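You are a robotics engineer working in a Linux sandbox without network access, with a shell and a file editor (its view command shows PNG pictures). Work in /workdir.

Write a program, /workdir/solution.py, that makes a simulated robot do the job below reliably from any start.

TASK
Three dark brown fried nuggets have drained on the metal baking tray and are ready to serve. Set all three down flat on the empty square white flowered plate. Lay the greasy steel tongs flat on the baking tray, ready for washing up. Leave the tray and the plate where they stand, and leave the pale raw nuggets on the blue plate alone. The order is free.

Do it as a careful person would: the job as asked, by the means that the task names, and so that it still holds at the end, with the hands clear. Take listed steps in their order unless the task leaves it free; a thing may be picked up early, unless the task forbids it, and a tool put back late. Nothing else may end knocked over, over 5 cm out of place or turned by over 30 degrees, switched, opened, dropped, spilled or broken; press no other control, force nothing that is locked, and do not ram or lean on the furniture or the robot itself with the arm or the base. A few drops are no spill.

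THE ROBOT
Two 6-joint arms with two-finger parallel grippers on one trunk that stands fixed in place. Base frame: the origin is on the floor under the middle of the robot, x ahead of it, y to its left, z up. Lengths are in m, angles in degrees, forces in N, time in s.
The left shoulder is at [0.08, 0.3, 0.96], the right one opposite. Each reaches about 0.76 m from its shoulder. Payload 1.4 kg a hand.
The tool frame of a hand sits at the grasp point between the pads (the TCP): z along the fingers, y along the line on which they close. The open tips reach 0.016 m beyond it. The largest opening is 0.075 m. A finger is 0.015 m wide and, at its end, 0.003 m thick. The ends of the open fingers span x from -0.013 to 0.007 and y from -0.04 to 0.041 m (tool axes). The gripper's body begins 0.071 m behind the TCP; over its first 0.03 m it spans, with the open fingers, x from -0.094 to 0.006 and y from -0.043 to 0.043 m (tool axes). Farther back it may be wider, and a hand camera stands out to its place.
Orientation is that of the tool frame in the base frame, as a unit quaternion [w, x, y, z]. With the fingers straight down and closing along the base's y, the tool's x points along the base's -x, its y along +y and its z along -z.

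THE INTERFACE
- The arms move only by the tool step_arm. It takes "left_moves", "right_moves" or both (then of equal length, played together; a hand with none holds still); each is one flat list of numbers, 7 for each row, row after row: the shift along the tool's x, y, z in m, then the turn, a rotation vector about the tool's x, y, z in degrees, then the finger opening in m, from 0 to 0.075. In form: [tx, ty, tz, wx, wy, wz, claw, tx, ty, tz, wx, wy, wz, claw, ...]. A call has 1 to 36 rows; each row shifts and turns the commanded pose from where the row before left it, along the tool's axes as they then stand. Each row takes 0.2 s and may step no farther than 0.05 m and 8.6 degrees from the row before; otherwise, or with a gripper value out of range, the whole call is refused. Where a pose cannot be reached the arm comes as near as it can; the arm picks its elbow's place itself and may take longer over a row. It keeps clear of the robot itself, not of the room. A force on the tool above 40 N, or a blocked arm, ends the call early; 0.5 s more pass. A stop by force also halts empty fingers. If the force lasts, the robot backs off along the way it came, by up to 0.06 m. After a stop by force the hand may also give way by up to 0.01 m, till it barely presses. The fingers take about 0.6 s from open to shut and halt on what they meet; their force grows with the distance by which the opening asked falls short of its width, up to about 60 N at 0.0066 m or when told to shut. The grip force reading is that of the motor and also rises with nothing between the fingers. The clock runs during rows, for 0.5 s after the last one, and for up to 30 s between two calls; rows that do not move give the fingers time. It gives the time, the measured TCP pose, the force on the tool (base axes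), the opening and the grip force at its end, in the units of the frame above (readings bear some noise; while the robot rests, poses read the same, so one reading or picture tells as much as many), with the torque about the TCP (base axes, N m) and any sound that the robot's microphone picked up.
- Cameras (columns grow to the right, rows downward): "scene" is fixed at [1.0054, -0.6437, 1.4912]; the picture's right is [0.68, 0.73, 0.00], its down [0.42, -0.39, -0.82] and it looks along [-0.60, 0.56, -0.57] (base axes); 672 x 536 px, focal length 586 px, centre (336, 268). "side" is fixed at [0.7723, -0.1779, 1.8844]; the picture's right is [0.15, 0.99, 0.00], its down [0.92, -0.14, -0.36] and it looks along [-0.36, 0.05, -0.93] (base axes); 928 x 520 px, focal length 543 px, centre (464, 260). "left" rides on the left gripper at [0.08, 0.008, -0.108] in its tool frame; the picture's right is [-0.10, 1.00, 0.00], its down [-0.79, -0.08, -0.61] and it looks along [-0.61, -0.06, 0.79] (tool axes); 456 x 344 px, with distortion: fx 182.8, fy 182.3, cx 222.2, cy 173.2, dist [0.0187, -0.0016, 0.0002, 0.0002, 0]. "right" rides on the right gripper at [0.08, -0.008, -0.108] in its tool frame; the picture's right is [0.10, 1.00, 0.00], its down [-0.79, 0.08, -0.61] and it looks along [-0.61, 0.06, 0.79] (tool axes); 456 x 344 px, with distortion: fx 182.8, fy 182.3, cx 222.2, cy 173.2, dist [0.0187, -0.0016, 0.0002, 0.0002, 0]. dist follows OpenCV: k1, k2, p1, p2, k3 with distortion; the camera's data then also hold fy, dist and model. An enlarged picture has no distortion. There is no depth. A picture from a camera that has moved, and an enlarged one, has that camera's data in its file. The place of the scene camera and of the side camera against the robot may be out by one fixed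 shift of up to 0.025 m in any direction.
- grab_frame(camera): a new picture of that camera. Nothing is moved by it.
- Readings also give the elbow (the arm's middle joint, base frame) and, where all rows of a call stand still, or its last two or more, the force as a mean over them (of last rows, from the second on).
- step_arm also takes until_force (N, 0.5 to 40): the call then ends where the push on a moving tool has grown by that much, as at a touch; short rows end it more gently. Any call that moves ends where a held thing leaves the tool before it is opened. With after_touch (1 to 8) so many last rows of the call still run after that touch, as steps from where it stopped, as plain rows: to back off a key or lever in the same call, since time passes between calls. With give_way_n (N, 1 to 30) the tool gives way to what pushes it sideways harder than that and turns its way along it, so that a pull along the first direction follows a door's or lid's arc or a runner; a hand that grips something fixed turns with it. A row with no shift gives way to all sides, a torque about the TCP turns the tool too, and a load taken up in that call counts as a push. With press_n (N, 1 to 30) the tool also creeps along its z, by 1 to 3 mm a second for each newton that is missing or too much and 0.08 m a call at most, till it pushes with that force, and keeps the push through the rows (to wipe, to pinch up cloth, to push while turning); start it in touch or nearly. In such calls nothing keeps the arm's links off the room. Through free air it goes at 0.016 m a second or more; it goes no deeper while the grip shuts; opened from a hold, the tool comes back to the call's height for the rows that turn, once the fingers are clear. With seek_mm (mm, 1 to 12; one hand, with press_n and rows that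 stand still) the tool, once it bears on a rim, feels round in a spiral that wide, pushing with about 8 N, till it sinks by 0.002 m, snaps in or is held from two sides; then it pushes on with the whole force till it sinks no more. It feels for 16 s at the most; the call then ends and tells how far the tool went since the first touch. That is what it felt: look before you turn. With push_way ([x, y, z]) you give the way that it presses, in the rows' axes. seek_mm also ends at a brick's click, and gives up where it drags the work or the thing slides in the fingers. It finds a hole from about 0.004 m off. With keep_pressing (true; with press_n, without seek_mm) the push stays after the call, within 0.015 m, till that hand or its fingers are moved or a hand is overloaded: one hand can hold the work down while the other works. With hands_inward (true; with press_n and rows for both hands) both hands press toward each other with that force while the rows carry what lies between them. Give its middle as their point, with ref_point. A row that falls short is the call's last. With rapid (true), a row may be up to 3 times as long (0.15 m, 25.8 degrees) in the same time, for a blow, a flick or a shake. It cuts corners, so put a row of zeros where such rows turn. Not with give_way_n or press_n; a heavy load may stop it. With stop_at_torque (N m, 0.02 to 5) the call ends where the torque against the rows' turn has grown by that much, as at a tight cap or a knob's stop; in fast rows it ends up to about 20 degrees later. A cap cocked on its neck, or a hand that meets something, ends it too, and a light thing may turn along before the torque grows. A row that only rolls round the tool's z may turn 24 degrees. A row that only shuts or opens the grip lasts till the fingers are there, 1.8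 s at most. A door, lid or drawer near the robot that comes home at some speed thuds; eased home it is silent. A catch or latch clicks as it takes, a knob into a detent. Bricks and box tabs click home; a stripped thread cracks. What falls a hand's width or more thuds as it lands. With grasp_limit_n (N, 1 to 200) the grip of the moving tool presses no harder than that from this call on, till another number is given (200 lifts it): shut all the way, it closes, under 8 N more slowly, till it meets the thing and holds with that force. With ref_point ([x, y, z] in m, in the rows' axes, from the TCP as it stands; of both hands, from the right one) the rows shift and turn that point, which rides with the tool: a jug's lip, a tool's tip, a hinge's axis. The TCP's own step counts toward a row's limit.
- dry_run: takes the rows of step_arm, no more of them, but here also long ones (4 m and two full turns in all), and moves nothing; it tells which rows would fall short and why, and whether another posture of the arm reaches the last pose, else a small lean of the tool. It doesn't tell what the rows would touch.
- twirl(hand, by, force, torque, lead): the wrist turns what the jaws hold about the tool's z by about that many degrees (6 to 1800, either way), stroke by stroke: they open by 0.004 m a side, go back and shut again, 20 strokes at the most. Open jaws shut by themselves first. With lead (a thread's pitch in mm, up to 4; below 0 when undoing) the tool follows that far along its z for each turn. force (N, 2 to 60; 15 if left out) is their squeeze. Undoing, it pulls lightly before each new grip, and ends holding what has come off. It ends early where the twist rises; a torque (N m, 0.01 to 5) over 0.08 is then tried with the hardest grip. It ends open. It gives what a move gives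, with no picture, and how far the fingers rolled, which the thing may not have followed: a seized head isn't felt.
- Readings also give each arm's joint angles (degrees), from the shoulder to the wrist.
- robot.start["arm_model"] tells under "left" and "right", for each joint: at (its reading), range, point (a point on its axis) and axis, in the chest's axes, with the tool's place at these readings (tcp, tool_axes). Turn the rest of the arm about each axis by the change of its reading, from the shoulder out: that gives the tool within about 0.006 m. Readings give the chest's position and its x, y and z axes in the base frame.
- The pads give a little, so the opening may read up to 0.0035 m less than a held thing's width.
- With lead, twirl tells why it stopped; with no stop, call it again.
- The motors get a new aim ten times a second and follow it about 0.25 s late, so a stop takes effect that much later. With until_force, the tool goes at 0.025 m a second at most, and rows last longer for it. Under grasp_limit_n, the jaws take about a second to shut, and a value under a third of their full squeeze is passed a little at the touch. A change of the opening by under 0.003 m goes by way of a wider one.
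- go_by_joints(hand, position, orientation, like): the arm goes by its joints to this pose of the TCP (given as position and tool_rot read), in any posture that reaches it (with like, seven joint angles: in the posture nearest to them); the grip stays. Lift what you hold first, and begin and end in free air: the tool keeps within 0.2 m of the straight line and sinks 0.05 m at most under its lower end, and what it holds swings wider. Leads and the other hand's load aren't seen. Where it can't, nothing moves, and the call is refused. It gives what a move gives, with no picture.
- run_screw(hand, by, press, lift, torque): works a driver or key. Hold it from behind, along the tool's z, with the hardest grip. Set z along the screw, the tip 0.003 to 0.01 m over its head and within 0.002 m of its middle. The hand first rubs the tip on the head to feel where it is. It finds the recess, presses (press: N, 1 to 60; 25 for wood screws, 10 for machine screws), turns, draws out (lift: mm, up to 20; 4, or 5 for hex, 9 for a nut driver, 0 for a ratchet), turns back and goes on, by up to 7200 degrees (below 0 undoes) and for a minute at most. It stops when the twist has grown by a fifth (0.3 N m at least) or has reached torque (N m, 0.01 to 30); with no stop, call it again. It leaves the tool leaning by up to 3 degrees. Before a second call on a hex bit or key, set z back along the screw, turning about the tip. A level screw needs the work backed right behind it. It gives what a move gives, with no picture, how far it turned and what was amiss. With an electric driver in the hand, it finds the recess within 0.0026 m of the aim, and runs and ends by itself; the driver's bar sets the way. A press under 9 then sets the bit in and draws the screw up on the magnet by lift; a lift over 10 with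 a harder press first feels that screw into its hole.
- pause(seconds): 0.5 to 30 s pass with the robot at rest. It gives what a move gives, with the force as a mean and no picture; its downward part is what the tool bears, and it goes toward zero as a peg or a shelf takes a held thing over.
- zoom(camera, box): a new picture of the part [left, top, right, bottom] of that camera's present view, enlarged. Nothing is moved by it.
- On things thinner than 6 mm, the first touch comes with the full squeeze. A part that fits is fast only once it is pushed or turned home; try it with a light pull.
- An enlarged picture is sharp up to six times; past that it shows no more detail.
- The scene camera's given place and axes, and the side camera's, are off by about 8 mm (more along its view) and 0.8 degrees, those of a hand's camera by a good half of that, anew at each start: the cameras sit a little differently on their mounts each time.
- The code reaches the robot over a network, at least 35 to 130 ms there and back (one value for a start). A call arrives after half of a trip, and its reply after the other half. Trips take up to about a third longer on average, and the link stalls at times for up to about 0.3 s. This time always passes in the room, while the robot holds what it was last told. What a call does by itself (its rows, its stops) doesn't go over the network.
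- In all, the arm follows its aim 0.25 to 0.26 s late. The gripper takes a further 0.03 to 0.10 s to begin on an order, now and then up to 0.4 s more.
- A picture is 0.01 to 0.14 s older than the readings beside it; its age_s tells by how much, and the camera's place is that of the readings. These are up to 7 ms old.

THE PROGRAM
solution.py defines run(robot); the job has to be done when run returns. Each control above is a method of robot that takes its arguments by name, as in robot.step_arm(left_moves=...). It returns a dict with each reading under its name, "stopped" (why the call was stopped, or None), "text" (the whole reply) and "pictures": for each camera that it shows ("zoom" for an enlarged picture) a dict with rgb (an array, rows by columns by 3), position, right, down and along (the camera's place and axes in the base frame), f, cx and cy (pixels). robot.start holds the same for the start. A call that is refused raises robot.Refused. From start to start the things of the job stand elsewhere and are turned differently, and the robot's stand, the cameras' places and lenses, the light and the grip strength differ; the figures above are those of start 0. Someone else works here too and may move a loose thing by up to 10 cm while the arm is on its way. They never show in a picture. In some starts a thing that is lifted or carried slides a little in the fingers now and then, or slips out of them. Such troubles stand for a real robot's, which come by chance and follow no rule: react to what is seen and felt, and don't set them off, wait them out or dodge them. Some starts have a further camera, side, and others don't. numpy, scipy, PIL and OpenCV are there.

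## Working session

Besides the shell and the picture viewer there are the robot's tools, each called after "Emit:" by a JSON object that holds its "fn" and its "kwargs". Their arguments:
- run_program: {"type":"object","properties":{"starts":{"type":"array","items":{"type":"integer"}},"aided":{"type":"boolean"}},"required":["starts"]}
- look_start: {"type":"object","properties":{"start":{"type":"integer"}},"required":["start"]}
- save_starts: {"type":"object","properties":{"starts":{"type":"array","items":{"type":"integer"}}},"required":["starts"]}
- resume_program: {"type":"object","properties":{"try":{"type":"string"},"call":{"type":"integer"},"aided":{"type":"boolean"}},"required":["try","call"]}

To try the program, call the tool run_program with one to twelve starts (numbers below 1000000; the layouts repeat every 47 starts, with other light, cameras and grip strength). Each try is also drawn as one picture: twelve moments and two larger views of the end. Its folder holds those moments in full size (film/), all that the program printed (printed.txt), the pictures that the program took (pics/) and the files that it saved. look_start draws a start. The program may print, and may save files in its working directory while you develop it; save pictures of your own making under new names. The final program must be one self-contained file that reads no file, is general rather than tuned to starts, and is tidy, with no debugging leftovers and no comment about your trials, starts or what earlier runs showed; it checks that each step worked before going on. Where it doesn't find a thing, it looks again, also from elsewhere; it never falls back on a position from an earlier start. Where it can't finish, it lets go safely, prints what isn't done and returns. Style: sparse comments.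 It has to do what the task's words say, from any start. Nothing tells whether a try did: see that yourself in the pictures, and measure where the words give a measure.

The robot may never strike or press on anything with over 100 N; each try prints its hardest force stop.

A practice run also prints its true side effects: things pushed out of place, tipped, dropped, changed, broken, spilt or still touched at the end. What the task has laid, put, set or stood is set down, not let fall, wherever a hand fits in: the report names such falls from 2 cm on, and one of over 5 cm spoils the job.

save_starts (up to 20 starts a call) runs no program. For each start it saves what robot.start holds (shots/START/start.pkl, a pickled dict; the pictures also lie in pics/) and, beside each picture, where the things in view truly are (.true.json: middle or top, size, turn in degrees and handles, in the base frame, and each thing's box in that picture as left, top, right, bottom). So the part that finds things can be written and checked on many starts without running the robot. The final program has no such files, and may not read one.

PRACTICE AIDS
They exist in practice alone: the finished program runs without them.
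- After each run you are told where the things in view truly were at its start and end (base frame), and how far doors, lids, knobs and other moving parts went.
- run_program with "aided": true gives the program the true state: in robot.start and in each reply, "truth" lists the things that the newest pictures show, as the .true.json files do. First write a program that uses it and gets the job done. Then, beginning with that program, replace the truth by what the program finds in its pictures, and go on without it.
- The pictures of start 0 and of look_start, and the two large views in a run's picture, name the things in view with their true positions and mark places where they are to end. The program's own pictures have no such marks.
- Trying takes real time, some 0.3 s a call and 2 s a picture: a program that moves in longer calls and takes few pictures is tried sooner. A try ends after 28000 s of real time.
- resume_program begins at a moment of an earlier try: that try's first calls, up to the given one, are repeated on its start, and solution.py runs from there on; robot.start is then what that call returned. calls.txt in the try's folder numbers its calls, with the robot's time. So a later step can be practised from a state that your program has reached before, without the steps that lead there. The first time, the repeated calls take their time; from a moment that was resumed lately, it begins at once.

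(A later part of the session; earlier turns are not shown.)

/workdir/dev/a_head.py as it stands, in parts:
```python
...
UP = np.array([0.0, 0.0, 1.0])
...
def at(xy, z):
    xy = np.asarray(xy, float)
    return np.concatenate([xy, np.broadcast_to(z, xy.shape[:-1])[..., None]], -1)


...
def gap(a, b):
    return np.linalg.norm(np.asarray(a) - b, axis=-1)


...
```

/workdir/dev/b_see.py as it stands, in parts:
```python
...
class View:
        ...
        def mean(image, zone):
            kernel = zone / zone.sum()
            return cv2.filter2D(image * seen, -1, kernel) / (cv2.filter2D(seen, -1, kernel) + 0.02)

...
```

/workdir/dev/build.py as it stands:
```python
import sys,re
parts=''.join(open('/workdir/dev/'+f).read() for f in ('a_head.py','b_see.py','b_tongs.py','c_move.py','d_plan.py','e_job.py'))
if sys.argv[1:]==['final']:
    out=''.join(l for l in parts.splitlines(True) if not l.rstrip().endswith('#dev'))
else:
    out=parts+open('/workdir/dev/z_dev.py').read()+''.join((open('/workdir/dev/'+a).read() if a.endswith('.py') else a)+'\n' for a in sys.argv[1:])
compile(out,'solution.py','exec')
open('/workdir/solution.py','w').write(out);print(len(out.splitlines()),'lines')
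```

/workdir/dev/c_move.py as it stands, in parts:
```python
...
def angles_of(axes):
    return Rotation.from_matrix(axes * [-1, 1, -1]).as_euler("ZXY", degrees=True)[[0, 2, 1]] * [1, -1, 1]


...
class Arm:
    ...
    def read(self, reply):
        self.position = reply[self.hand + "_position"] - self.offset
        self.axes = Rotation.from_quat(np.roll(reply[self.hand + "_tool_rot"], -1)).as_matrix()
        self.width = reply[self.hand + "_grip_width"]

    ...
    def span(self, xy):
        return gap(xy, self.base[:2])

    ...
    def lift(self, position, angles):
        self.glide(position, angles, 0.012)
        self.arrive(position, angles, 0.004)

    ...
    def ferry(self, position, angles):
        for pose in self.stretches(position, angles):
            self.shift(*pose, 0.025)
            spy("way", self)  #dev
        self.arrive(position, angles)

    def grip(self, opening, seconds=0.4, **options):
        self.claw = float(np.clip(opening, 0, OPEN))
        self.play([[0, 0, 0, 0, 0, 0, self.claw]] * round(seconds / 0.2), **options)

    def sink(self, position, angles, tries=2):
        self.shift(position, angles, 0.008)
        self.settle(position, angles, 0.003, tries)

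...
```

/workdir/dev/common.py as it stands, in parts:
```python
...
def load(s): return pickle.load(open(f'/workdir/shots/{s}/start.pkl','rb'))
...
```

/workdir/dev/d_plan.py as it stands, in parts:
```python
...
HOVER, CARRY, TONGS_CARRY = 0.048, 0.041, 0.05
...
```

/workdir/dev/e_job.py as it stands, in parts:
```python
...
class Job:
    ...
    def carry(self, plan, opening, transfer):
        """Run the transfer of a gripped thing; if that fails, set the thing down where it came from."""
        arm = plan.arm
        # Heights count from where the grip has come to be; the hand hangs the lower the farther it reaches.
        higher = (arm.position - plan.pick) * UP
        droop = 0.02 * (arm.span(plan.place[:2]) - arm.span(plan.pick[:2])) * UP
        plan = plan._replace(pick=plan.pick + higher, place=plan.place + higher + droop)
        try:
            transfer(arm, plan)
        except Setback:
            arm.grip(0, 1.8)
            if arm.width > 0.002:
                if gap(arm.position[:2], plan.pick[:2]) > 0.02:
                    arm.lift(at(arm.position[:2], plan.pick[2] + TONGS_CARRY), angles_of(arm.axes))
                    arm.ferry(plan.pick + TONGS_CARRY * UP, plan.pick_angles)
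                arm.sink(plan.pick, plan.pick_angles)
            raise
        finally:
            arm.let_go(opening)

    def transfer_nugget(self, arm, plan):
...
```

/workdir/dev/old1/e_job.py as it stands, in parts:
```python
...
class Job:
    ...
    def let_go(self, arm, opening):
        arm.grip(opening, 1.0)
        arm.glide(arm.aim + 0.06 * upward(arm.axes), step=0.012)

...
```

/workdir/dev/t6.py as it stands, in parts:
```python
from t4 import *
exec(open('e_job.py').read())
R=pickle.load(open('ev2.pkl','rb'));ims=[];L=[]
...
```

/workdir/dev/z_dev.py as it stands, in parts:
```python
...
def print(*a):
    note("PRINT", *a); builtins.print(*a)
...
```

```bash
cd /workdir/dev; cat > ends.py <<'E'
"""End state per run from the log's last true lines: nugget offsets on plate, tilts, tongs margins."""
import glob,os,re,numpy as np
for d in sorted(sum([glob.glob(f'/workdir/runs/{g}') for g in os.environ['R'].split()],[])):
    L=open(d+'/log.txt').read().splitlines()
    n=[l for l in L if re.search(r'\]\s+true \[\(',l)]
    t=[l for l in L if re.search(r'\]\s+true \[.*tilt',l)]
    o=d[14:]
    if n:
        v=re.findall(r'array\(\[(.*?)\]\), (\S+), (\S+), (\S+?)\)',n[-1])
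        o+=' '+' '.join('r%.0f/t%s'%(1000*max(abs(float(x)) for x in a.split(',')),tl) for a,z,y,tl in v)
    if t:
        m=re.search(r'tilt (\S+) .* margin \[(.*?)\]',t[-1]); o+=' tongs t%s m%.0f'%(m[1],1000*min(map(float,m[2].split())))
    print(o,'setbacks',sum('Setback' in l for l in L),'plans',max(float(re.search(r'PLAN \w+ (\S+)',l)[1]) for l in L if re.search(r'PLAN (left|right)',l)))
E
R="018_*" python3 ends.py; R="018_start445 018_start542 018_start590" python3 sumry.py
```

```text
018_start105 r30/t0 r46/t0 r46/t0 setbacks 0 plans 1.172
018_start154 r30/t0 r41/t0 r51/t0 setbacks 0 plans 2.865
018_start203 r23/t0 r61/t0 r60/t0 setbacks 0 plans 3.278
018_start251 r31/t0 r50/t0 r45/t0 setbacks 0 plans 1.17
018_start299 r24/t0 r65/t0 r43/t0 setbacks 0 plans 4.44
018_start347 r31/t0 r43/t0 r48/t0 setbacks 0 plans 3.195
018_start396 r23/t0 r65/t0 r47/t0 setbacks 0 plans 3.588
018_start445 r38/t0 r53/t0 r45/t0 setbacks 1 plans 3.658
018_start494 setbacks 0 plans 2.873
018_start542 r230/t0 r330/t0 r260/t0 setbacks 1 plans 4.205
018_start590 r22/t0 r63/t0 r49/t0 setbacks 1 plans 3.768
018_start638 r43/t0 r42/t0 r43/t0 setbacks 0 plans 1.571
018_start445 
   @7 Pr1.0(92,32,0) s[18,11,-1]0.86 Pr1.4(92,36,-4) s[-1,0,0]0.83 w48 w48 
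   @36 Pr2.3(77,44,-4) s[-2,-3,9]0.93 s[1,-1,-0]0.93 w48 still[-0,1]0.50/0.69 w48 
   @63 Pl3.0(-67,44,8) s[10,-22,1]0.79 <<the nugget may have been moved>> 
   @73 Pl3.7(-59,48,8) s[-3,8,4]0.72 s[5,-3,-4]0.75 w47 w47 
   @104 Pr1.2(55,36,0) s[4,9,-1]0.94 s[-0,1,-2]0.94 w44 w44 
   @134 
   Tside 0.59/0.61 m-179 Pl1.5(-11,40,0) i[6,6]-1/0.63 Pl1.6(-12,43,0) h[10,2]-0/0.62 w12 w12 w12 
   Tside 0.67/0.65 m23 
   @182 <<Done: the nuggets are on the plate and the tongs on the tray.>> END cpu 61.483
018_start542 
   @7 Pr2.3(92,40,-4) s[-16,26,7]0.86 s[-1,4,-2]0.87 w46 still[-1,0]0.45/0.71 w46 
   @36 Pr3.5(76,44,-8) s[-1,-12,9]0.93 s[2,-1,0]0.93 w46 still[1,1]0.36/0.71 anew[-16,-307]0.23 w46 
   @69 Pl3.6(-58,44,8) s[1,-30,8]0.87 <<the nugget may have been moved>> 
   @76 Pl4.2(-58,48,8) s[-4,2,0]0.84 w45 w45 
   @99 Pr1.2(56,40,0) s[0,8,-10]0.93 s[1,-0,3]0.92 w45 still[4,-1]0.49/0.69 w44 
   @128 
   Tside 0.53/0.56 m-214 Pl1.7(-9,43,0) i[15,22]2/0.57 Pl2.0(-7,43,0) h[8,-3]-1/0.56 w13 w13 w13 
   Tside 0.57/0.56 m26 
   @172 <<Done: the nuggets are on the plate and the tongs on the tray.>> END cpu 58.865
018_start590 
   @7 Pr2.0(92,40,-4) s[-5,1,6]0.85 w46 still[-0,-0]0.50/0.70 w45 
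   @38 Pr3.6(76,44,-8) s[-1,-11,7]0.93 s[-0,-2,1]0.93 w46 still[-2,2]0.33/0.70 anew[-14,-279]0.23 w46 
   @75 Pl3.6(-59,44,8) s[1,-22,-5]0.89 Pl3.8(-59,48,8) s[-4,8,7]0.85 s[3,-1,-1]0.85 w47 w46 
   @109 Pr0.8(65,32,0) s[3,8,-10]0.94 s[0,-0,-0]0.93 w44 still[-2,1]0.45/0.70 w44 <<the right hand was stopped: stopped in row 6 (right hand): the held thing left the tool; t>> 
   @146 Pr2.4(85,32,-4) s[1,7,-5]0.92 w46 still[1,0]0.47/0.70 anew[-12,-302]0.21 w46 
   @171 
   Tside 0.55/0.62 m-173 Pl1.6(17,43,0) i[-8,-8]-1/0.56 Pl1.6(16,43,0) h[-4,-1]0/0.58 w11 w11 w11 
   Tside 0.63/0.60 m24 
   @214 <<Done: the nuggets are on the plate and the tongs on the tray.>> END cpu 59.765
```

```bash
cd /workdir/dev; awk -F'[][ ]' '$2>=108 && $2<=171' ../runs/018_start590/log.txt | cut -c1-260; grep -n "" ../runs/018_start590/calls.txt | sed -n '134,146p' | cut -c1-200
```

```text
[109 178s] view [] side Thing(xy=array([0.612, 0.04 ]), yaw=0.20067009394316296, score=0.6674771308898926, lift=0.0)
[109 178s] SCENE tray [0.612 0.04 ] 0.201 0.667 plate [ 0.619 -0.239] 0.142 0.697 offset [array([-0.007, -0.027,  0.001]), array([-0.007, -0.011,  0.014])]
[109 178s]    nuggets on plate frame [(array([-0.111,  0.219]), 73, 0.92), (array([ 0.02 , -0.022]), 21, 0.91), (array([0.031, 0.06 ]), 49, 0.89)]
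[109 178s] PLAN right 0.766 pick [ 0.506 -0.024  0.937] [64.883 32.     0.   ] skew -8 place [ 0.572 -0.209  0.938] [40. 32.  0.] grip at -0.003
[111 188s]   settled 0 [-0.966  1.713  2.238] [ 0.338 -0.102  0.078] aim [0. 0. 0.]
[112 188s] seen [ 0.003  0.008 -0.01 ] 0.935 0
[117 194s]   settled 3 [0.456 0.168 3.893] [-0.092  0.489 -0.018] aim [0.324 0.872 4.771]
[118 194s] seen [ 0. -0. -0.] 0.932 0
[119 196s]   settled 0 [-0.089  0.946 -1.058] [ 0.111  0.363 -0.012] aim [0.78  1.04  8.664]
[122 200s]   settled 1 [-1.489  0.046 -9.803] [-0.174 -0.85   0.574] aim [ -0.586   1.677 -12.   ]
[123 204s] width 0.044
[124 206s]   settled 0 [ 0.011  1.546 -2.2  ] [ 0.178 -0.01   0.224] aim [0. 0. 0.]
[129 212s]   settled 1 [-0.794  0.808 -0.968] [0.237 0.155 0.034] aim [ 1.777  1.715 -0.67 ]
[130 212s] still [-0.002  0.001] 0.449 0.697
[130 212s] anew [-0.001 -0.   ] 0.453
[130 212s] width 0.044
[131 214s]   STOPPED stopped in row 6 (right hand): the held thing left the tool; the commanded pose is now the measured one []
[133 218s]   settled 0 [-1.4  0.6 -2.6] [ 0.096 -0.35   0.094] aim [0. 0. 0.]
[139 226s]   settled 1 [-0.689 -0.854  1.4  ] [-0.078  0.142 -0.095] aim [-2.666  1.237 -2.9  ]
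[141 229s]   settled 1 [ 0.811  0.046 -2.8  ] [-0.027 -0.137  0.082] aim [-2.643  0.528 -4.5  ]
[143 232s] PRINT Setback: the right hand was stopped: stopped in row 6 (right hand): the held thing left the tool; the commanded pose is now the measured one
[146 239s] view [] side Thing(xy=array([0.612, 0.04 ]), yaw=0.18773916809153343, score=0.6523458957672119, lift=0.0)
[146 239s] SCENE tray [0.612 0.04 ] 0.188 0.652 plate [ 0.618 -0.24 ] -0.097 0.7 offset [array([-0.007, -0.027,  0.001]), array([-0.005, -0.007,  0.009])]
[146 239s]    nuggets on plate frame [(array([-0.116,  0.204]), 69, 0.93), (array([ 0.021, -0.022]), 21, 0.91), (array([0.032, 0.061]), 49, 0.89)]
[146 239s]    true [(array([ 0.019, -0.022]), 0.935, -167.0, 0), (array([0.033, 0.063]), 0.934, -131.0, 0), (array([-0.116,  0.205]), 0.933, -117.0, 0)]
[146 239s] PLAN right 2.38 pick [ 0.501 -0.038  0.94 ] [85.306 32.    -4.   ] skew 16 place [ 0.572 -0.209  0.941] [50. 32. -4.] grip at -0.003
[149 250s]   settled 1 [-1.971 -0.714  2.088] [ 0.168 -0.061  0.003] aim [-0.971  2.286  3.188]
[150 250s] seen [ 0.001  0.007 -0.005] 0.915 0
[151 252s]   settled 0 [-0.777 -0.876 -2.485] [-0.345 -0.308  0.229] aim [-2.941  1.572  5.277]
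[154 256s]   settled 1 [ 1.87   0.414 -6.141] [ 0.143 -0.246  0.175] aim [  0.822   0.325 -12.   ]
[155 260s] width 0.046
[158 264s]   settled 2 [-0.126  0.263  0.3  ] [-0.094  0.049 -0.005] aim [-0.052  0.227  6.7  ]
[163 270s]   settled 1 [-0.738  0.478 -0.671] [0.047 0.091 0.21 ] aim [ 0.577 -2.315 -1.327]
[164 270s] still [0.001 0.   ] 0.468 0.7
[164 270s] anew [-0.012 -0.302] 0.214
[164 270s] width 0.046
[166 273s]   settled 1 [-0.038  0.378 -2.971] [ 0.139 -0.125 -0.245] aim [-0.398 -1.059 -5.268]
[171 283s] view [] side Thing(xy=array([0.613, 0.04 ]), yaw=0.26180644687395366, score=0.6685407757759094, lift=0.0)
[171 283s] SCENE tray [0.613 0.04 ] 0.262 0.669 plate [ 0.618 -0.24 ] -0.224 0.69 offset [array([-0.007, -0.027,  0.001]), array([-0.004, -0.001,  0.004])]
[171 283s]    nuggets on plate frame [(array([-0.048,  0.042]), 35, 0.93), (array([ 0.021, -0.022]), 21, 0.91), (array([0.033, 0.061]), 50, 0.89)]
[171 283s]    true [(array([ 0.019, -0.022]), 0.935, -167.0, 0), (array([0.033, 0.063]), 0.934, -131.0, 0), (array([-0.049,  0.042]), 0.934, -151.0, 0)]
134:134 219.0 s step_arm
135:135 220.2 s step_arm
136:136 221.8 s step_arm
137:137 223.5 s step_arm
138:138 224.7 s step_arm
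139:139 225.6 s step_arm
140:140 227.8 s step_arm
141:141 228.7 s step_arm
142:142 230.5 s step_arm
143:143 232.4 s step_arm
144:144 233.4 s step_arm
145:145 238.8 s step_arm
146:146 238.8 s grab_frame
```

```bash
cd /workdir/dev; cat > t16.py <<'E'
import glob,os,re,numpy as np
def rot2(deg):
    c, s = np.cos(np.radians(deg)), np.sin(np.radians(deg)); return np.array([[c, -s], [s, c]])
A=lambda s:np.array([float(x) for x in re.split(r'[ ,]+',s.strip())])
for d in sorted(sum([glob.glob(f'/workdir/runs/{g}') for g in os.environ['R'].split()],[])):
    L=open(d+'/log.txt').read().splitlines();o=d[14:];plan=None
    for l in L:
        if m:=re.search(r'PLAN (\w)\w+ \S+ pick .* place \[(.*?)\] \[(.*?)\]',l): plan=(m[1],A(m[2]),A(m[3]))
        if m:=re.search(r'SCENE .* plate \[(.*?)\] (\S+)',l): pl=(A(m[1]),float(m[2]))
        if 'nuggets on plate frame' in l and plan:
            P=[A(a) for a in re.findall(r'array\(\[(.*?)\]\)',l)]
            g=(plan[1][:2]-pl[0])@rot2(pl[1])
            if abs(g).max()<.09 and P:
                e=min(P,key=lambda p:np.linalg.norm(p-g))-g; e=rot2(pl[1])@e*1000
                o+=' %s h%.0f g(%.0f,%.0f) e(%.0f,%.0f) |'%(plan[0],plan[2][0],*((plan[1][:2]-pl[0])*1000),*e)
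            plan=None
        if 'TONGS' in l: break
    print(o)
E
R="015_* 017_* 018_*" python3 t16.py; python3 -c "
import json;d=json.load(open('/workdir/shots/0/pics/000_side.true.json'))
d=d if isinstance(d,list) else d.get('things',d)
for t in d:
    if 'plate' in t['name'] or 'sheet' in t['name']: print(t)"
```

```text
015_start12 r h40 g(29,-46) e(-8,6) | r h50 g(19,42) e(5,-1) | r h50 g(-47,-3) e(-4,5) |
015_start38 r h10 g(-26,-56) e(8,15) | r h-10 g(6,45) e(12,6) | r h50 g(-58,31) e(3,7) |
015_start42 r h-30 g(-14,-43) e(-1,-7) | r h10 g(-4,56) e(4,3) | r h60 g(-59,8) e(3,0) |
015_start85 r h0 g(-39,-53) e(8,8) | r h0 g(6,44) e(11,8) | r h50 g(-58,29) e(3,6) |
015_start86 r h30 g(7,-45) e(2,4) | r h10 g(-15,44) e(2,-2) | r h10 g(-59,-22) e(2,8) |
017_start10 r h0 g(27,-46) e(-13,10) | r h-10 g(32,41) e(-2,8) | r h60 g(-46,21) e(3,5) |
017_start3 r h-10 g(38,-34) e(-1,10) | r h40 g(-47,-33) e(1,5) | r h60 g(-12,41) e(3,5) |
017_start4 r h0 g(43,-27) e(-4,21) | r h40 g(-31,-49) e(1,16) | r h60 g(-31,38) e(4,9) |
017_start5 r h10 g(29,-45) e(-4,8) | r h0 g(28,45) e(0,2) | r h70 g(-46,7) e(4,5) |
017_start6 r h10 g(18,-43) e(-20,-3) | r h30 g(42,20) e(-12,-6) | r h20 g(-49,31) e(-6,2) |
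017_start8 r h0 g(18,-44) e(-22,7) | r h20 g(40,32) e(-5,-4) | r h30 g(-47,32) e(-3,-2) |
018_start105 r h20 g(40,-32) e(-9,10) | r h40 g(-47,-30) e(1,6) | r h70 g(-12,42) e(-1,6) |
018_start154 r h20 g(39,-35) e(-13,5) | r h30 g(29,43) e(1,-4) | r h50 g(-48,10) e(-1,-1) |
018_start203 r h-10 g(35,-38) e(-12,17) | r h30 g(22,57) e(-10,4) | r h60 g(-61,9) e(-1,8) |
018_start251 r h40 g(42,-36) e(-11,9) | r h40 g(-45,-35) e(-5,9) | r h80 g(-10,42) e(-2,4) |
018_start299 r h10 g(29,-45) e(-3,22) | r h40 g(28,53) e(7,11) | r h60 g(-47,19) e(5,5) |
018_start347 r h0 g(37,-32) e(-6,10) | r h40 g(-47,-35) e(3,6) | r h30 g(-15,42) e(4,7) |
018_start396 r h0 g(25,-43) e(-11,21) | r h40 g(31,49) e(-0,14) | r h50 g(-47,31) e(0,11) |
018_start445 r h40 g(40,-37) e(-1,8) | r h70 g(0,40) e(-1,11) | r h60 g(-46,-23) e(1,10) |
018_start494 r h50 g(41,-35) e(2,3) | r h0 g(8,45) e(-3,5) | r h60 g(-46,-25) e(0,5) |
018_start542 r h10 g(14,-45) e(-2,24) | r h40 g(31,51) e(5,11) | r h30 g(-48,31) e(-0,10) |
018_start590 r h10 g(27,-44) e(-8,23) | r h40 g(30,53) e(1,8) | r h40 g(-46,31) e(78,30) | r h50 g(-46,31) e(-2,11) |
018_start638 r h30 g(35,-41) e(-7,1) | r h50 g(28,46) e(3,-2) | r h70 g(-46,6) e(3,-2) |
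{'name': 'nugget plate', 'top': [0.488, -0.424, 0.919], 'size': [0.148, 0.148], 'yaw': -2.0}
{'name': 'baking sheet', 'top': [0.5, -0.08, 0.918], 'size': [0.355, 0.235], 'yaw': 0.0}
{'name': 'square flowered plate', 'centre': [0.488, -0.424, 0.929], 'size': [0.252, 0.252, 0.03], 'yaw': -2.0, 'tilt': 0, 'foot_top_z': [0.914, 0.944], 'box': [235, 257, 381, 401]}
```

```bash
cd /workdir/dev; cat > t17.py <<'E'
import glob,os,re,numpy as np
def rot2(deg):
    c, s = np.cos(np.radians(deg)), np.sin(np.radians(deg)); return np.array([[c, -s], [s, c]])
way=lambda d:rot2(d)[:,0]
A=lambda s:np.array([float(x) for x in re.split(r'[ ,]+',s.strip())])
X=[];Y=[];N=[]
for d in sorted(sum([glob.glob(f'/workdir/runs/{g}') for g in os.environ['R'].split()],[])):
    L=open(d+'/log.txt').read().splitlines();plan=None;before=[]
    for l in L:
        if m:=re.search(r'PLAN (\w)\w+ \S+ pick \[(.*?)\] \[(.*?)\] .* place \[(.*?)\] \[(.*?)\]',l): plan=(m[1],A(m[2]),A(m[3]),A(m[4]),A(m[5]))
        if 'Setback' in l or 'Looking' in l: plan=None
        if m:=re.search(r'SCENE .* plate \[(.*?)\] (\S+)',l): pl=(A(m[1]),float(m[2]))
        if 'nuggets on plate frame' in l and plan:
            P=[pl[0]+rot2(pl[1])@A(a) for a in re.findall(r'array\(\[(.*?)\]\)',l)]
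            h,pick,pa,place,qa=plan
            goal=place[:2]+0.006*np.sin(np.radians(qa[1]))*way(qa[0])
            e=(min(P,key=lambda p:np.linalg.norm(p-goal))-goal)*1000
            t=(place-pick)[:2]; t/=np.linalg.norm(t)
            if np.linalg.norm(e)<40:
                X.append(np.c_[way(qa[0])-way(pa[0]), t, way(qa[0]), way(qa[0]+90)-way(pa[0]+90)]);Y.append(e);N.append(h)
            plan=None
        if 'TONGS' in l: break
X=np.array(X);Y=np.array(Y);N=np.array(N)
for h in 'rl':
  x,y=X[N==h],Y[N==h]; print(h,len(y),'rms',np.sqrt((y**2).sum(1).mean()),'max',np.linalg.norm(y,axis=1).max())
  for cols in ([0],[0,1],[0,1,2],[0,1,2,3]):
    a=x[:,:,cols].reshape(-1,len(cols));c=np.linalg.lstsq(a,y.ravel(),rcond=None)[0];r=(y.ravel()-a@c).reshape(-1,2)
    print('  ',cols,c.round(1),'rms',np.sqrt((r**2).sum(1).mean()).round(1),'max',np.linalg.norm(r,axis=1).max().round(1))
E
R="014_* 015_* 017_* 018_*" python3 t17.py
```

```text
r 78 rms 11.246487173052557 max 26.54770591331551
   [0] [-8.9] rms 8.1 max 18.4
   [0, 1] [-7.7 -1.7] rms 8.0 max 19.1
   [0, 1, 2] [-9.7 -0.1  1.9] rms 7.9 max 19.8
   [0, 1, 2, 3] [-9.6 -0.1  1.5  0.5] rms 7.9 max 20.2
l 14 rms 10.272656935090074 max 17.94935819449071
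   [0] [-6.4] rms 7.7 max 14.4
   [0, 1] [-7.4 -4.6] rms 6.2 max 10.1
   [0, 1, 2] [-7.6 -4.7  0.4] rms 6.2 max 10.3
   [0, 1, 2, 3] [-7.6 -4.6  0.4  0.5] rms 6.2 max 10.6
```

```bash
cd /workdir/dev
python3 - <<'E'
def sub(f,a,b):
    s=open(f).read(); assert s.count(a)==1,(f,a,s.count(a)); open(f,'w').write(s.replace(a,b))
sub('e_job.py','''        """Run the transfer of a gripped thing; if that fails, set the thing down where it came from."""
        arm = plan.arm
        # Heights count from where the grip has come to be; the hand hangs the lower the farther it reaches.
        higher = (arm.position - plan.pick) * UP
        droop = 0.02 * (arm.span(plan.place[:2]) - arm.span(plan.pick[:2])) * UP
        plan = plan._replace(pick=plan.pick + higher, place=plan.place + higher + droop)
        try:
            transfer(arm, plan)
        except Setback:
            arm.grip(0, 1.8)
            if arm.width > 0.002:
                if gap(arm.position[:2], plan.pick[:2]) > 0.02:
                    arm.lift(at(arm.position[:2], plan.pick[2] + TONGS_CARRY), angles_of(arm.axes))
                    arm.ferry(plan.pick + TONGS_CARRY * UP, plan.pick_angles)
                arm.sink(plan.pick, plan.pick_angles)
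            raise
        finally:
            arm.let_go(opening)
''','''        """Run the transfer of a gripped thing; if that fails on the way, put the thing back."""
        arm = plan.arm
        higher = (arm.position - plan.pick) * UP
        # The fingers hang a little short along their heading, and the lower the farther the arm reaches.
        droop = at(0.008 * (way(plan.place_angles[0]) - way(plan.pick_angles[0])),
                   0.02 * (arm.span(plan.place[:2]) - arm.span(plan.pick[:2])))
        plan = plan._replace(pick=plan.pick + higher, place=plan.place + higher + droop)
        try:
            transfer(arm, plan)
        except Setback:
            if gap(arm.position, plan.place) > 0.018:
                self.put_back(arm, plan)
            raise
        finally:
            arm.let_go(opening)

    def put_back(self, arm, plan):
        arm.grip(0, 1.8)
        if arm.width > 0.002:
            if gap(arm.position[:2], plan.pick[:2]) > 0.02:
                arm.lift(at(arm.position[:2], plan.pick[2] + TONGS_CARRY), angles_of(arm.axes))
                arm.ferry(plan.pick + TONGS_CARRY * UP, plan.pick_angles)
            arm.sink(plan.pick, plan.pick_angles)
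''')
E
cat > t18.py <<'E'
import glob,os,pickle,numpy as np
for d in sorted(sum([glob.glob(f'/workdir/runs/{g}') for g in os.environ['R'].split()],[])):
    if not os.path.exists(d+'/kept.pkl'): continue
    K=pickle.load(open(d+'/kept.pkl','rb'));last={};o=[]
    for k in K:
        if k['tag'] in('up','way','over','laid','down'): continue
        for t in k['truth'] or []:
            if t['name'] in('tongs','square flowered plate','baking tray','tea towel'):
                c=np.array(t['centre'][:2])
                if t['name'] in last and np.linalg.norm(c-last[t['name']])>.012 and t['centre'][2]<.9305: o.append((k['call'],t['name'],((c-last[t['name']])*1000).round()))
                last[t['name']]=c
        ns=[np.array(t['centre'][:2]) for t in k['truth'] or [] if t['name']=='fried chicken nugget']
        if len(ns)==3:
            if 'n' in last:
                for a,b in zip(ns,last['n']):
                    if .012<np.linalg.norm(a-b)<.11 and k['tag'] not in ('side','scene'): o.append((k['call'],'nugget',((a-b)*1000).round()))
            last['n']=ns
    if o: print(d[14:],o)
E
R="00[5-9]_* 01*" python3 t18.py
```

```text
013_start61 [(169, 'square flowered plate', array([-46., -61.])), (173, 'baking tray', array([-40., -88.])), (209, 'baking tray', array([-69., -98.]))]
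013_start86 [(225, 'baking tray', array([-16., -46.])), (225, 'square flowered plate', array([-15., -30.]))]
```

```bash
cd /workdir/dev; python3 build.py
```

```text
1410 lines
```

Emit:
{"fn": "run_program", "kwargs": {"starts": [686,734,782,830,878,926,974,1069,1117,1165,1216,1265]}}

```text
start 686: the program ran to its end; ended at 244 s after 133 calls; force stops 0; side effects: none; picture: runs/019_start686/film.png
truly, at the start (base frame, m): fried chicken nugget middle [0.49, -0.03, 0.934], turned -90.0 degrees; nugget plate top [0.573, -0.29, 0.919], turned 177.0 degrees; fried chicken nugget middle [0.51, 0.07, 0.933], turned -90.0 degrees; fried chicken nugget middle [0.59, 0.0, 0.933], turned -90.0 degrees; tongs middle [0.595, 0.253, 0.928], turned -173.0 degrees; baking sheet top [0.6, 0.02, 0.918], turned 0.0 degrees; square flowered plate middle [0.573, -0.29, 0.929], turned 177.0 degrees; tea towel middle [0.599, 0.56, 0.917]; baking tray middle [0.6, 0.02, 0.923], turned 0.0 degrees; left cupboard door middle [0.522, 0.295, 0.513], turned to 0.0 degrees (shut 0.0, open 108.0); kitchen scale tare button middle [0.769, 0.425, 0.933], slid to -0.0 (shut 0.0, open 0.002)
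truly, at the end (base frame, m): fried chicken nugget middle [0.615, -0.327, 0.935], turned -161.0 degrees; nugget plate top [0.572, -0.29, 0.919], turned 177.0 degrees; fried chicken nugget middle [0.599, -0.254, 0.934], turned -111.0 degrees; fried chicken nugget middle [0.515, -0.304, 0.934], turned -112.0 degrees; tongs middle [0.59, 0.01, 0.932], turned 153.0 degrees; baking sheet top [0.6, 0.02, 0.918], turned 0.0 degrees; tea towel middle [0.599, 0.56, 0.917]; square flowered plate middle [0.572, -0.29, 0.929], turned 177.0 degrees
truly, parts that move: left cupboard door turns from 0 (shut) to 108 (open) degrees: 0 at the start, 0 to 0 on the way, 0 at the end; kitchen scale tare button slides from 0 (shut) to 2 (open) mm: -0 at the start, -0 to -0 on the way, -0 at the end; right cupboard door turns from 0 (shut) to 108 (open) degrees: 0 at the start, 0 to 0 on the way, 0 at the end
Done: the nuggets are on the plate and the tongs on the tray.

start 734: the program ran to its end; ended at 250 s after 136 calls; force stops 0; side effects: none; picture: runs/019_start734/film.png
truly, at the start (base frame, m): fried chicken nugget middle [0.49, -0.03, 0.934], turned -90.0 degrees; nugget plate top [0.577, -0.29, 0.919], turned -87.0 degrees; fried chicken nugget middle [0.51, 0.07, 0.933], turned -90.0 degrees; fried chicken nugget middle [0.59, 0.0, 0.933], turned -90.0 degrees; tongs middle [0.686, 0.351, 0.928], turned 0.0 degrees; baking sheet top [0.6, 0.02, 0.918], turned 0.0 degrees; square flowered plate middle [0.577, -0.29, 0.929], turned -87.0 degrees; tea towel middle [0.599, 0.56, 0.917]; baking tray middle [0.6, 0.02, 0.923], turned 0.0 degrees; left cupboard door middle [0.522, 0.295, 0.513], turned to 0.0 degrees (shut 0.0, open 108.0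); kitchen scale tare button middle [0.769, 0.425, 0.933], slid to -0.0 (shut 0.0, open 0.002)
truly, at the end (base frame, m): fried chicken nugget middle [0.625, -0.317, 0.935], turned -155.0 degrees; nugget plate top [0.577, -0.289, 0.919], turned -87.0 degrees; fried chicken nugget middle [0.55, -0.318, 0.934], turned -134.0 degrees; fried chicken nugget middle [0.583, -0.241, 0.934], turned -88.0 degrees; tongs middle [0.612, 0.036, 0.932], turned -25.0 degrees; baking sheet top [0.6, 0.02, 0.918], turned 0.0 degrees; tea towel middle [0.599, 0.56, 0.917]; square flowered plate middle [0.577, -0.289, 0.929], turned -87.0 degrees
truly, parts that move: left cupboard door turns from 0 (shut) to 108 (open) degrees: 0 at the start, 0 to 0 on the way, 0 at the end; kitchen scale tare button slides from 0 (shut) to 2 (open) mm: -0 at the start, -0 to -0 on the way, -0 at the end; right cupboard door turns from 0 (shut) to 108 (open) degrees: 0 at the start, 0 to 0 on the way, 0 at the end
Done: the nuggets are on the plate and the tongs on the tray.

start 782: the program ran to its end; ended at 241 s after 123 calls; force stops 0; side effects: none; picture: runs/019_start782/film.png
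truly, at the start (base frame, m): fried chicken nugget middle [0.39, -0.13, 0.934], turned -90.0 degrees; nugget plate top [0.49, -0.359, 0.919], turned -1.0 degrees; fried chicken nugget middle [0.41, -0.03, 0.933], turned -90.0 degrees; fried chicken nugget middle [0.49, -0.1, 0.933], turned -90.0 degrees; tongs middle [0.605, 0.229, 0.928], turned 4.0 degrees; baking sheet top [0.5, -0.08, 0.918], turned 0.0 degrees; tea towel middle [0.499, 0.46, 0.917]; square flowered plate middle [0.49, -0.359, 0.929], turned -1.0 degrees; kitchen scale tare button middle [0.669, 0.325, 0.933], slid to -0.0 (shut 0.0, open 0.002); baking tray middle [0.5, -0.08, 0.923], turned 0.0 degrees
truly, at the end (base frame, m): fried chicken nugget middle [0.523, -0.385, 0.935], turned -156.0 degrees; nugget plate top [0.491, -0.359, 0.919], turned -2.0 degrees; fried chicken nugget middle [0.48, -0.308, 0.934], turned -111.0 degrees; fried chicken nugget middle [0.444, -0.386, 0.934], turned -139.0 degrees; tongs middle [0.491, -0.053, 0.932], turned -23.0 degrees; baking sheet top [0.5, -0.08, 0.918], turned 0.0 degrees; tea towel middle [0.499, 0.46, 0.917]; square flowered plate middle [0.491, -0.359, 0.929], turned -2.0 degrees; trivet middle [0.54, 0.77, 0.923], turned -90.0 degrees
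truly, parts that move: kitchen scale tare button slides from 0 (shut) to 2 (open) mm: -0 at the start, -0 to -0 on the way, -0 at the end; right cupboard door turns from 0 (shut) to 108 (open) degrees: 0 at the start, 0 to 0 on the way, 0 at the end
Done: the nuggets are on the plate and the tongs on the tray.

start 830: the program ran to its end; ended at 264 s after 138 calls; force stops 0; side effects: none; picture: runs/019_start830/film.png
truly, at the start (base frame, m): fried chicken nugget middle [0.49, -0.08, 0.934], turned -90.0 degrees; nugget plate top [0.57, -0.338, 0.919], turned -86.0 degrees; fried chicken nugget middle [0.51, 0.02, 0.933], turned -90.0 degrees; fried chicken nugget middle [0.59, -0.05, 0.933], turned -90.0 degrees; tongs middle [0.649, 0.143, 0.928], turned 178.0 degrees; baking sheet top [0.6, -0.03, 0.918], turned 0.0 degrees; square flowered plate middle [0.57, -0.338, 0.929], turned -86.0 degrees; tea towel middle [0.599, 0.51, 0.917]; kitchen scale tare button middle [0.769, 0.375, 0.933], slid to -0.0 (shut 0.0, open 0.002); baking tray middle [0.6, -0.03, 0.923], turned 0.0 degrees; left cupboard door middle [0.522, 0.245, 0.513], turned to 0.0 degrees (shut 0.0, open 108.0); right cupboard door middle [0.522, -0.211, 0.513], turned to 0.0 degrees (shut 0.0, open 108.0)
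truly, at the end (base frame, m): fried chicken nugget middle [0.607, -0.369, 0.935], turned -155.0 degrees; nugget plate top [0.569, -0.337, 0.919], turned -86.0 degrees; fried chicken nugget middle [0.592, -0.298, 0.934], turned -114.0 degrees; fried chicken nugget middle [0.525, -0.357, 0.934], turned -109.0 degrees; tongs middle [0.601, -0.046, 0.932], turned 156.0 degrees; baking sheet top [0.6, -0.031, 0.918], turned 0.0 degrees; tea towel middle [0.599, 0.51, 0.917]; square flowered plate middle [0.569, -0.337, 0.929], turned -86.0 degrees
truly, parts that move: kitchen scale tare button slides from 0 (shut) to 2 (open) mm: -0 at the start, -0 to -0 on the way, -0 at the end; left cupboard door turns from 0 (shut) to 108 (open) degrees: 0 at the start, 0 to 0 on the way, 0 at the end; right cupboard door turns from 0 (shut) to 108 (open) degrees: 0 at the start, 0 to 0 on the way, 0 at the end
Done: the nuggets are on the plate and the tongs on the tray.

start 878: the program ran to its end; ended at 259 s after 148 calls; force stops 0; side effects: none; picture: runs/019_start878/film.png
truly, at the start (base frame, m): fried chicken nugget middle [0.54, -0.18, 0.934], turned -90.0 degrees; nugget plate top [0.628, -0.419, 0.919], turned -94.0 degrees; fried chicken nugget middle [0.56, -0.08, 0.933], turned -90.0 degrees; fried chicken nugget middle [0.64, -0.15, 0.933], turned -90.0 degrees; tongs middle [0.691, 0.178, 0.928], turned 168.0 degrees; baking sheet top [0.65, -0.13, 0.918], turned 0.0 degrees; tea towel middle [0.649, 0.41, 0.917]; square flowered plate middle [0.628, -0.419, 0.929], turned -94.0 degrees; baking tray middle [0.65, -0.13, 0.923], turned 0.0 degrees; left cupboard door middle [0.572, 0.145, 0.513], turned to 0.0 degrees (shut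 0.0, open 108.0)
truly, at the end (base frame, m): fried chicken nugget middle [0.623, -0.46, 0.935], turned -169.0 degrees; nugget plate top [0.628, -0.419, 0.919], turned -94.0 degrees; fried chicken nugget middle [0.658, -0.376, 0.934], turned -162.0 degrees; fried chicken nugget middle [0.575, -0.389, 0.934], turned -110.0 degrees; tongs middle [0.647, -0.145, 0.932], turned 157.0 degrees; baking sheet top [0.65, -0.13, 0.918], turned 0.0 degrees; square flowered plate middle [0.628, -0.419, 0.929], turned -94.0 degrees; tea towel middle [0.649, 0.41, 0.917]
truly, parts that move: left cupboard door turns from 0 (shut) to 108 (open) degrees: 0 at the start, 0 to 0 on the way, 0 at the end; right cupboard door turns from 0 (shut) to 108 (open) degrees: 0 at the start, 0 to 0 on the way, 0 at the end; kitchen scale tare button slides from 0 (shut) to 2 (open) mm: -0 at the start, -0 to -0 on the way, -0 at the end
Done: the nuggets are on the plate and the tongs on the tray.

start 926: the program ran to its end; ended at 255 s after 143 calls; force stops 0; side effects: none; picture: runs/019_start926/film.png
truly, at the start (base frame, m): fried chicken nugget middle [0.49, -0.03, 0.934], turned -90.0 degrees; nugget plate top [0.605, -0.26, 0.919], turned -90.0 degrees; fried chicken nugget middle [0.51, 0.07, 0.933], turned -90.0 degrees; fried chicken nugget middle [0.59, 0.0, 0.933], turned -90.0 degrees; tongs middle [0.702, 0.332, 0.928], turned -7.0 degrees; baking sheet top [0.6, 0.02, 0.918], turned 0.0 degrees; square flowered plate middle [0.605, -0.26, 0.929], turned -90.0 degrees; tea towel middle [0.599, 0.56, 0.917]; baking tray middle [0.6, 0.02, 0.923], turned 0.0 degrees; left cupboard door middle [0.522, 0.295, 0.513], turned to 0.0 degrees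 (shut 0.0, open 108.0); kitchen scale tare button middle [0.769, 0.425, 0.933], slid to -0.0 (shut 0.0, open 0.002)
truly, at the end (base frame, m): fried chicken nugget middle [0.633, -0.298, 0.935], turned -160.0 degrees; nugget plate top [0.604, -0.259, 0.919], turned -90.0 degrees; fried chicken nugget middle [0.631, -0.214, 0.934], turned -122.0 degrees; fried chicken nugget middle [0.559, -0.257, 0.934], turned -92.0 degrees; tongs middle [0.606, 0.036, 0.932], turned -25.0 degrees; baking sheet top [0.6, 0.02, 0.918], turned 0.0 degrees; tea towel middle [0.599, 0.56, 0.917]
truly, parts that move: left cupboard door turns from 0 (shut) to 108 (open) degrees: 0 at the start, 0 to 0 on the way, 0 at the end; kitchen scale tare button slides from 0 (shut) to 2 (open) mm: -0 at the start, -0 to -0 on the way, -0 at the end; right cupboard door turns from 0 (shut) to 108 (open) degrees: 0 at the start, 0 to 0 on the way, 0 at the end
Done: the nuggets are on the plate and the tongs on the tray.

start 974: the program ran to its end; ended at 319 s after 175 calls; force stops 0; side effects: baking sheet was pushed out of place; nugget plate was pushed out of place; picture: runs/019_start974/film.png
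truly, at the start (base frame, m): fried chicken nugget middle [0.49, -0.13, 0.934], turned -90.0 degrees; nugget plate top [0.605, -0.36, 0.919], turned -90.0 degrees; fried chicken nugget middle [0.51, -0.03, 0.933], turned -90.0 degrees; fried chicken nugget middle [0.59, -0.1, 0.933], turned -90.0 degrees; tongs middle [0.611, 0.194, 0.927], turned 7.0 degrees; baking sheet top [0.6, -0.08, 0.918], turned 0.0 degrees; tea towel middle [0.599, 0.46, 0.917]; square flowered plate middle [0.605, -0.36, 0.929], turned -90.0 degrees; baking tray middle [0.6, -0.08, 0.923], turned 0.0 degrees; kitchen scale tare button middle [0.769, 0.325, 0.933], slid to -0.0 (shut 0.0, open 0.002); left cupboard door middle [0.522, 0.195, 0.513], turned to 0.0 degrees (shut 0.0, open 108.0); right cupboard door middle [0.522, -0.261, 0.513], turned to 0.0 degrees (shut 0.0, open 108.0)
truly, at the end (base frame, m): fried chicken nugget middle [0.567, -0.524, 0.935], turned -179.0 degrees; nugget plate top [0.519, -0.492, 0.919], turned -90.0 degrees; fried chicken nugget middle [0.499, -0.526, 0.934], turned -134.0 degrees; fried chicken nugget middle [0.537, -0.452, 0.934], turned -113.0 degrees; tongs middle [0.534, -0.229, 0.932], turned 6.0 degrees; baking sheet top [0.542, -0.223, 0.918], turned -21.0 degrees; square flowered plate middle [0.519, -0.492, 0.929], turned -90.0 degrees; tea towel middle [0.599, 0.46, 0.917]; baking tray middle [0.542, -0.223, 0.923], turned -21.0 degrees
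truly, parts that move: kitchen scale tare button slides from 0 (shut) to 2 (open) mm: -0 at the start, -0 to -0 on the way, -0 at the end; left cupboard door turns from 0 (shut) to 108 (open) degrees: 0 at the start, 0 to 0 on the way, 0 at the end; right cupboard door turns from 0 (shut) to 108 (open) degrees: 0 at the start, 0 to 0 on the way, 0 at the end
Done: the nuggets are on the plate and the tongs on the tray.

start 1069: the program ran to its end; ended at 247 s after 142 calls; force stops 0; side effects: none; picture: runs/019_start1069/film.png
truly, at the start (base frame, m): fried chicken nugget middle [0.49, -0.18, 0.934], turned -90.0 degrees; nugget plate top [0.605, -0.41, 0.919], turned -90.0 degrees; fried chicken nugget middle [0.51, -0.08, 0.933], turned -90.0 degrees; fried chicken nugget middle [0.59, -0.15, 0.933], turned -90.0 degrees; tongs middle [0.778, 0.173, 0.928], turned 179.0 degrees; baking sheet top [0.6, -0.13, 0.918], turned 0.0 degrees; tea towel middle [0.599, 0.41, 0.917]; square flowered plate middle [0.605, -0.41, 0.929], turned -90.0 degrees; baking tray middle [0.6, -0.13, 0.923], turned 0.0 degrees; kitchen scale tare button middle [0.769, 0.275, 0.933], slid to -0.0 (shut 0.0, open 0.002); left cupboard door middle [0.522, 0.145, 0.513], turned to 0.0 degrees (shut 0.0, open 108.0); right cupboard door middle [0.522, -0.311, 0.513], turned to 0.0 degrees (shut 0.0, open 108.0)
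truly, at the end (base frame, m): fried chicken nugget middle [0.631, -0.448, 0.935], turned -176.0 degrees; nugget plate top [0.605, -0.41, 0.919], turned -90.0 degrees; fried chicken nugget middle [0.57, -0.396, 0.934], turned -132.0 degrees; fried chicken nugget middle [0.64, -0.365, 0.934], turned -141.0 degrees; tongs middle [0.599, -0.162, 0.932], turned 155.0 degrees; baking sheet top [0.6, -0.13, 0.918], turned 0.0 degrees; tea towel middle [0.599, 0.41, 0.917]; square flowered plate middle [0.605, -0.41, 0.929], turned -90.0 degrees
truly, parts that move: kitchen scale tare button slides from 0 (shut) to 2 (open) mm: -0 at the start, -0 to -0 on the way, -0 at the end; left cupboard door turns from 0 (shut) to 108 (open) degrees: 0 at the start, 0 to 0 on the way, 0 at the end; right cupboard door turns from 0 (shut) to 108 (open) degrees: 0 at the start, 0 to 0 on the way, 0 at the end
Done: the nuggets are on the plate and the tongs on the tray.

start 1117: the program ran to its end; ended at 241 s after 129 calls; force stops 0; side effects: none; picture: runs/019_start1117/film.png
truly, at the start (base frame, m): fried chicken nugget middle [0.39, -0.13, 0.934], turned -90.0 degrees; nugget plate top [0.505, -0.36, 0.919], turned -90.0 degrees; fried chicken nugget middle [0.41, -0.03, 0.933], turned -90.0 degrees; fried chicken nugget middle [0.49, -0.1, 0.933], turned -90.0 degrees; tongs middle [0.658, 0.213, 0.928], turned -5.0 degrees; baking sheet top [0.5, -0.08, 0.918], turned 0.0 degrees; tea towel middle [0.499, 0.46, 0.917]; square flowered plate middle [0.505, -0.36, 0.929], turned -90.0 degrees; kitchen scale tare button middle [0.669, 0.325, 0.933], slid to -0.0 (shut 0.0, open 0.002); baking tray middle [0.5, -0.08, 0.923], turned 0.0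 degrees
truly, at the end (base frame, m): fried chicken nugget middle [0.543, -0.389, 0.935], turned -148.0 degrees; nugget plate top [0.505, -0.36, 0.919], turned -90.0 degrees; fried chicken nugget middle [0.461, -0.39, 0.934], turned -132.0 degrees; fried chicken nugget middle [0.503, -0.318, 0.934], turned -113.0 degrees; tongs middle [0.501, -0.063, 0.932], turned -25.0 degrees; baking sheet top [0.5, -0.079, 0.918], turned 0.0 degrees; tea towel middle [0.499, 0.46, 0.917]; square flowered plate middle [0.505, -0.36, 0.929], turned -90.0 degrees; trivet middle [0.54, 0.77, 0.923], turned -90.0 degrees
truly, parts that move: kitchen scale tare button slides from 0 (shut) to 2 (open) mm: -0 at the start, -0 to -0 on the way, -0 at the end; right cupboard door turns from 0 (shut) to 108 (open) degrees: 0 at the start, 0 to 0 on the way, 0 at the end
Done: the nuggets are on the plate and the tongs on the tray.

start 1165: the program ran to its end; ended at 260 s after 145 calls; force stops 0; side effects: none; picture: runs/019_start1165/film.png
truly, at the start (base frame, m): fried chicken nugget middle [0.49, -0.13, 0.934], turned -90.0 degrees; nugget plate top [0.605, -0.36, 0.919], turned -90.0 degrees; fried chicken nugget middle [0.51, -0.03, 0.933], turned -90.0 degrees; fried chicken nugget middle [0.59, -0.1, 0.933], turned -90.0 degrees; tongs middle [0.692, 0.136, 0.928], turned -16.0 degrees; baking sheet top [0.6, -0.08, 0.918], turned 0.0 degrees; tea towel middle [0.599, 0.46, 0.917]; square flowered plate middle [0.605, -0.36, 0.929], turned -90.0 degrees; baking tray middle [0.6, -0.08, 0.923], turned 0.0 degrees; kitchen scale tare button middle [0.769, 0.325, 0.933], slid to -0.0 (shut 0.0, open 0.002); left cupboard door middle [0.522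, 0.195, 0.513], turned to 0.0 degrees (shut 0.0, open 108.0); right cupboard door middle [0.522, -0.261, 0.513], turned to 0.0 degrees (shut 0.0, open 108.0)
truly, at the end (base frame, m): fried chicken nugget middle [0.641, -0.39, 0.935], turned -173.0 degrees; nugget plate top [0.605, -0.36, 0.919], turned -90.0 degrees; fried chicken nugget middle [0.564, -0.399, 0.934], turned -134.0 degrees; fried chicken nugget middle [0.592, -0.32, 0.934], turned -102.0 degrees; tongs middle [0.601, -0.062, 0.932], turned -25.0 degrees; baking sheet top [0.6, -0.08, 0.918], turned 0.0 degrees; tea towel middle [0.599, 0.46, 0.917]; square flowered plate middle [0.605, -0.36, 0.929], turned -90.0 degrees
truly, parts that move: kitchen scale tare button slides from 0 (shut) to 2 (open) mm: -0 at the start, -0 to -0 on the way, -0 at the end; left cupboard door turns from 0 (shut) to 108 (open) degrees: 0 at the start, 0 to 0 on the way, 0 at the end; right cupboard door turns from 0 (shut) to 108 (open) degrees: 0 at the start, 0 to 0 on the way, 0 at the end
Done: the nuggets are on the plate and the tongs on the tray.

start 1216: the program ran to its end; ended at 261 s after 141 calls; force stops 0; side effects: none; picture: runs/019_start1216/film.png
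truly, at the start (base frame, m): fried chicken nugget middle [0.49, -0.13, 0.934], turned -90.0 degrees; nugget plate top [0.583, -0.408, 0.919], turned 179.0 degrees; fried chicken nugget middle [0.51, -0.03, 0.933], turned -90.0 degrees; fried chicken nugget middle [0.59, -0.1, 0.933], turned -90.0 degrees; tongs middle [0.569, 0.182, 0.927], turned 40.0 degrees; baking sheet top [0.6, -0.08, 0.918], turned 0.0 degrees; tea towel middle [0.599, 0.46, 0.917]; square flowered plate middle [0.583, -0.408, 0.929], turned 179.0 degrees; baking tray middle [0.6, -0.08, 0.923], turned 0.0 degrees; kitchen scale tare button middle [0.769, 0.325, 0.933], slid to -0.0 (shut 0.0, open 0.002); left cupboard door middle [0.522, 0.195, 0.513], turned to 0.0 degrees (shut 0.0, open 108.0); right cupboard door middle [0.522, -0.261, 0.513], turned to 0.0 degrees (shut 0.0, open 108.0)
truly, at the end (base frame, m): fried chicken nugget middle [0.604, -0.454, 0.935], turned -173.0 degrees; nugget plate top [0.583, -0.407, 0.919], turned 179.0 degrees; fried chicken nugget middle [0.618, -0.387, 0.934], turned -144.0 degrees; fried chicken nugget middle [0.534, -0.416, 0.934], turned -128.0 degrees; tongs middle [0.602, -0.058, 0.932], turned -24.0 degrees; baking sheet top [0.6, -0.08, 0.918], turned 0.0 degrees; tea towel middle [0.599, 0.46, 0.917]; square flowered plate middle [0.583, -0.407, 0.929], turned 179.0 degrees
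truly, parts that move: kitchen scale tare button slides from 0 (shut) to 2 (open) mm: -0 at the start, -0 to -0 on the way, -0 at the end; left cupboard door turns from 0 (shut) to 108 (open) degrees: 0 at the start, 0 to 0 on the way, 0 at the end; right cupboard door turns from 0 (shut) to 108 (open) degrees: 0 at the start, 0 to 0 on the way, 0 at the end
Done: the nuggets are on the plate and the tongs on the tray.

start 1265: the program ran to its end; ended at 289 s after 154 calls; force stops 0; side effects: none; picture: runs/019_start1265/film.png
truly, at the start (base frame, m): fried chicken nugget middle [0.49, -0.08, 0.934], turned -90.0 degrees; nugget plate top [0.605, -0.31, 0.919], turned -90.0 degrees; fried chicken nugget middle [0.51, 0.02, 0.933], turned -90.0 degrees; fried chicken nugget middle [0.59, -0.05, 0.933], turned -90.0 degrees; tongs middle [0.642, 0.193, 0.928], turned -178.0 degrees; baking sheet top [0.6, -0.03, 0.918], turned 0.0 degrees; tea towel middle [0.599, 0.51, 0.917]; square flowered plate middle [0.605, -0.31, 0.929], turned -90.0 degrees; kitchen scale tare button middle [0.769, 0.375, 0.933], slid to -0.0 (shut 0.0, open 0.002); baking tray middle [0.6, -0.03, 0.923], turned 0.0 degrees; left cupboard door middle [0.522, 0.245, 0.513], turned to 0.0 degrees (shut 0.0, open 108.0); right cupboard door middle [0.522, -0.211, 0.513], turned to 0.0 degrees (shut 0.0, open 108.0)
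truly, at the end (base frame, m): fried chicken nugget middle [0.645, -0.345, 0.935], turned -171.0 degrees; nugget plate top [0.605, -0.309, 0.919], turned -90.0 degrees; fried chicken nugget middle [0.627, -0.27, 0.934], turned -134.0 degrees; fried chicken nugget middle [0.556, -0.326, 0.934], turned -104.0 degrees; tongs middle [0.602, -0.042, 0.932], turned 156.0 degrees; baking sheet top [0.601, -0.03, 0.918], turned 0.0 degrees; tea towel middle [0.599, 0.51, 0.917]; square flowered plate middle [0.605, -0.309, 0.929], turned -90.0 degrees
truly, parts that move: kitchen scale tare button slides from 0 (shut) to 2 (open) mm: -0 at the start, -0 to -0 on the way, -0 at the end; left cupboard door turns from 0 (shut) to 108 (open) degrees: 0 at the start, 0 to 0 on the way, 0 at the end; right cupboard door turns from 0 (shut) to 108 (open) degrees: 0 at the start, 0 to 0 on the way, 0 at the end
Setback: the right hand was stopped: stopped in row 5 (right hand): the held thing left the tool; the commanded pose is now the measured one
Done: the nuggets are on the plate and the tongs on the tray.
```

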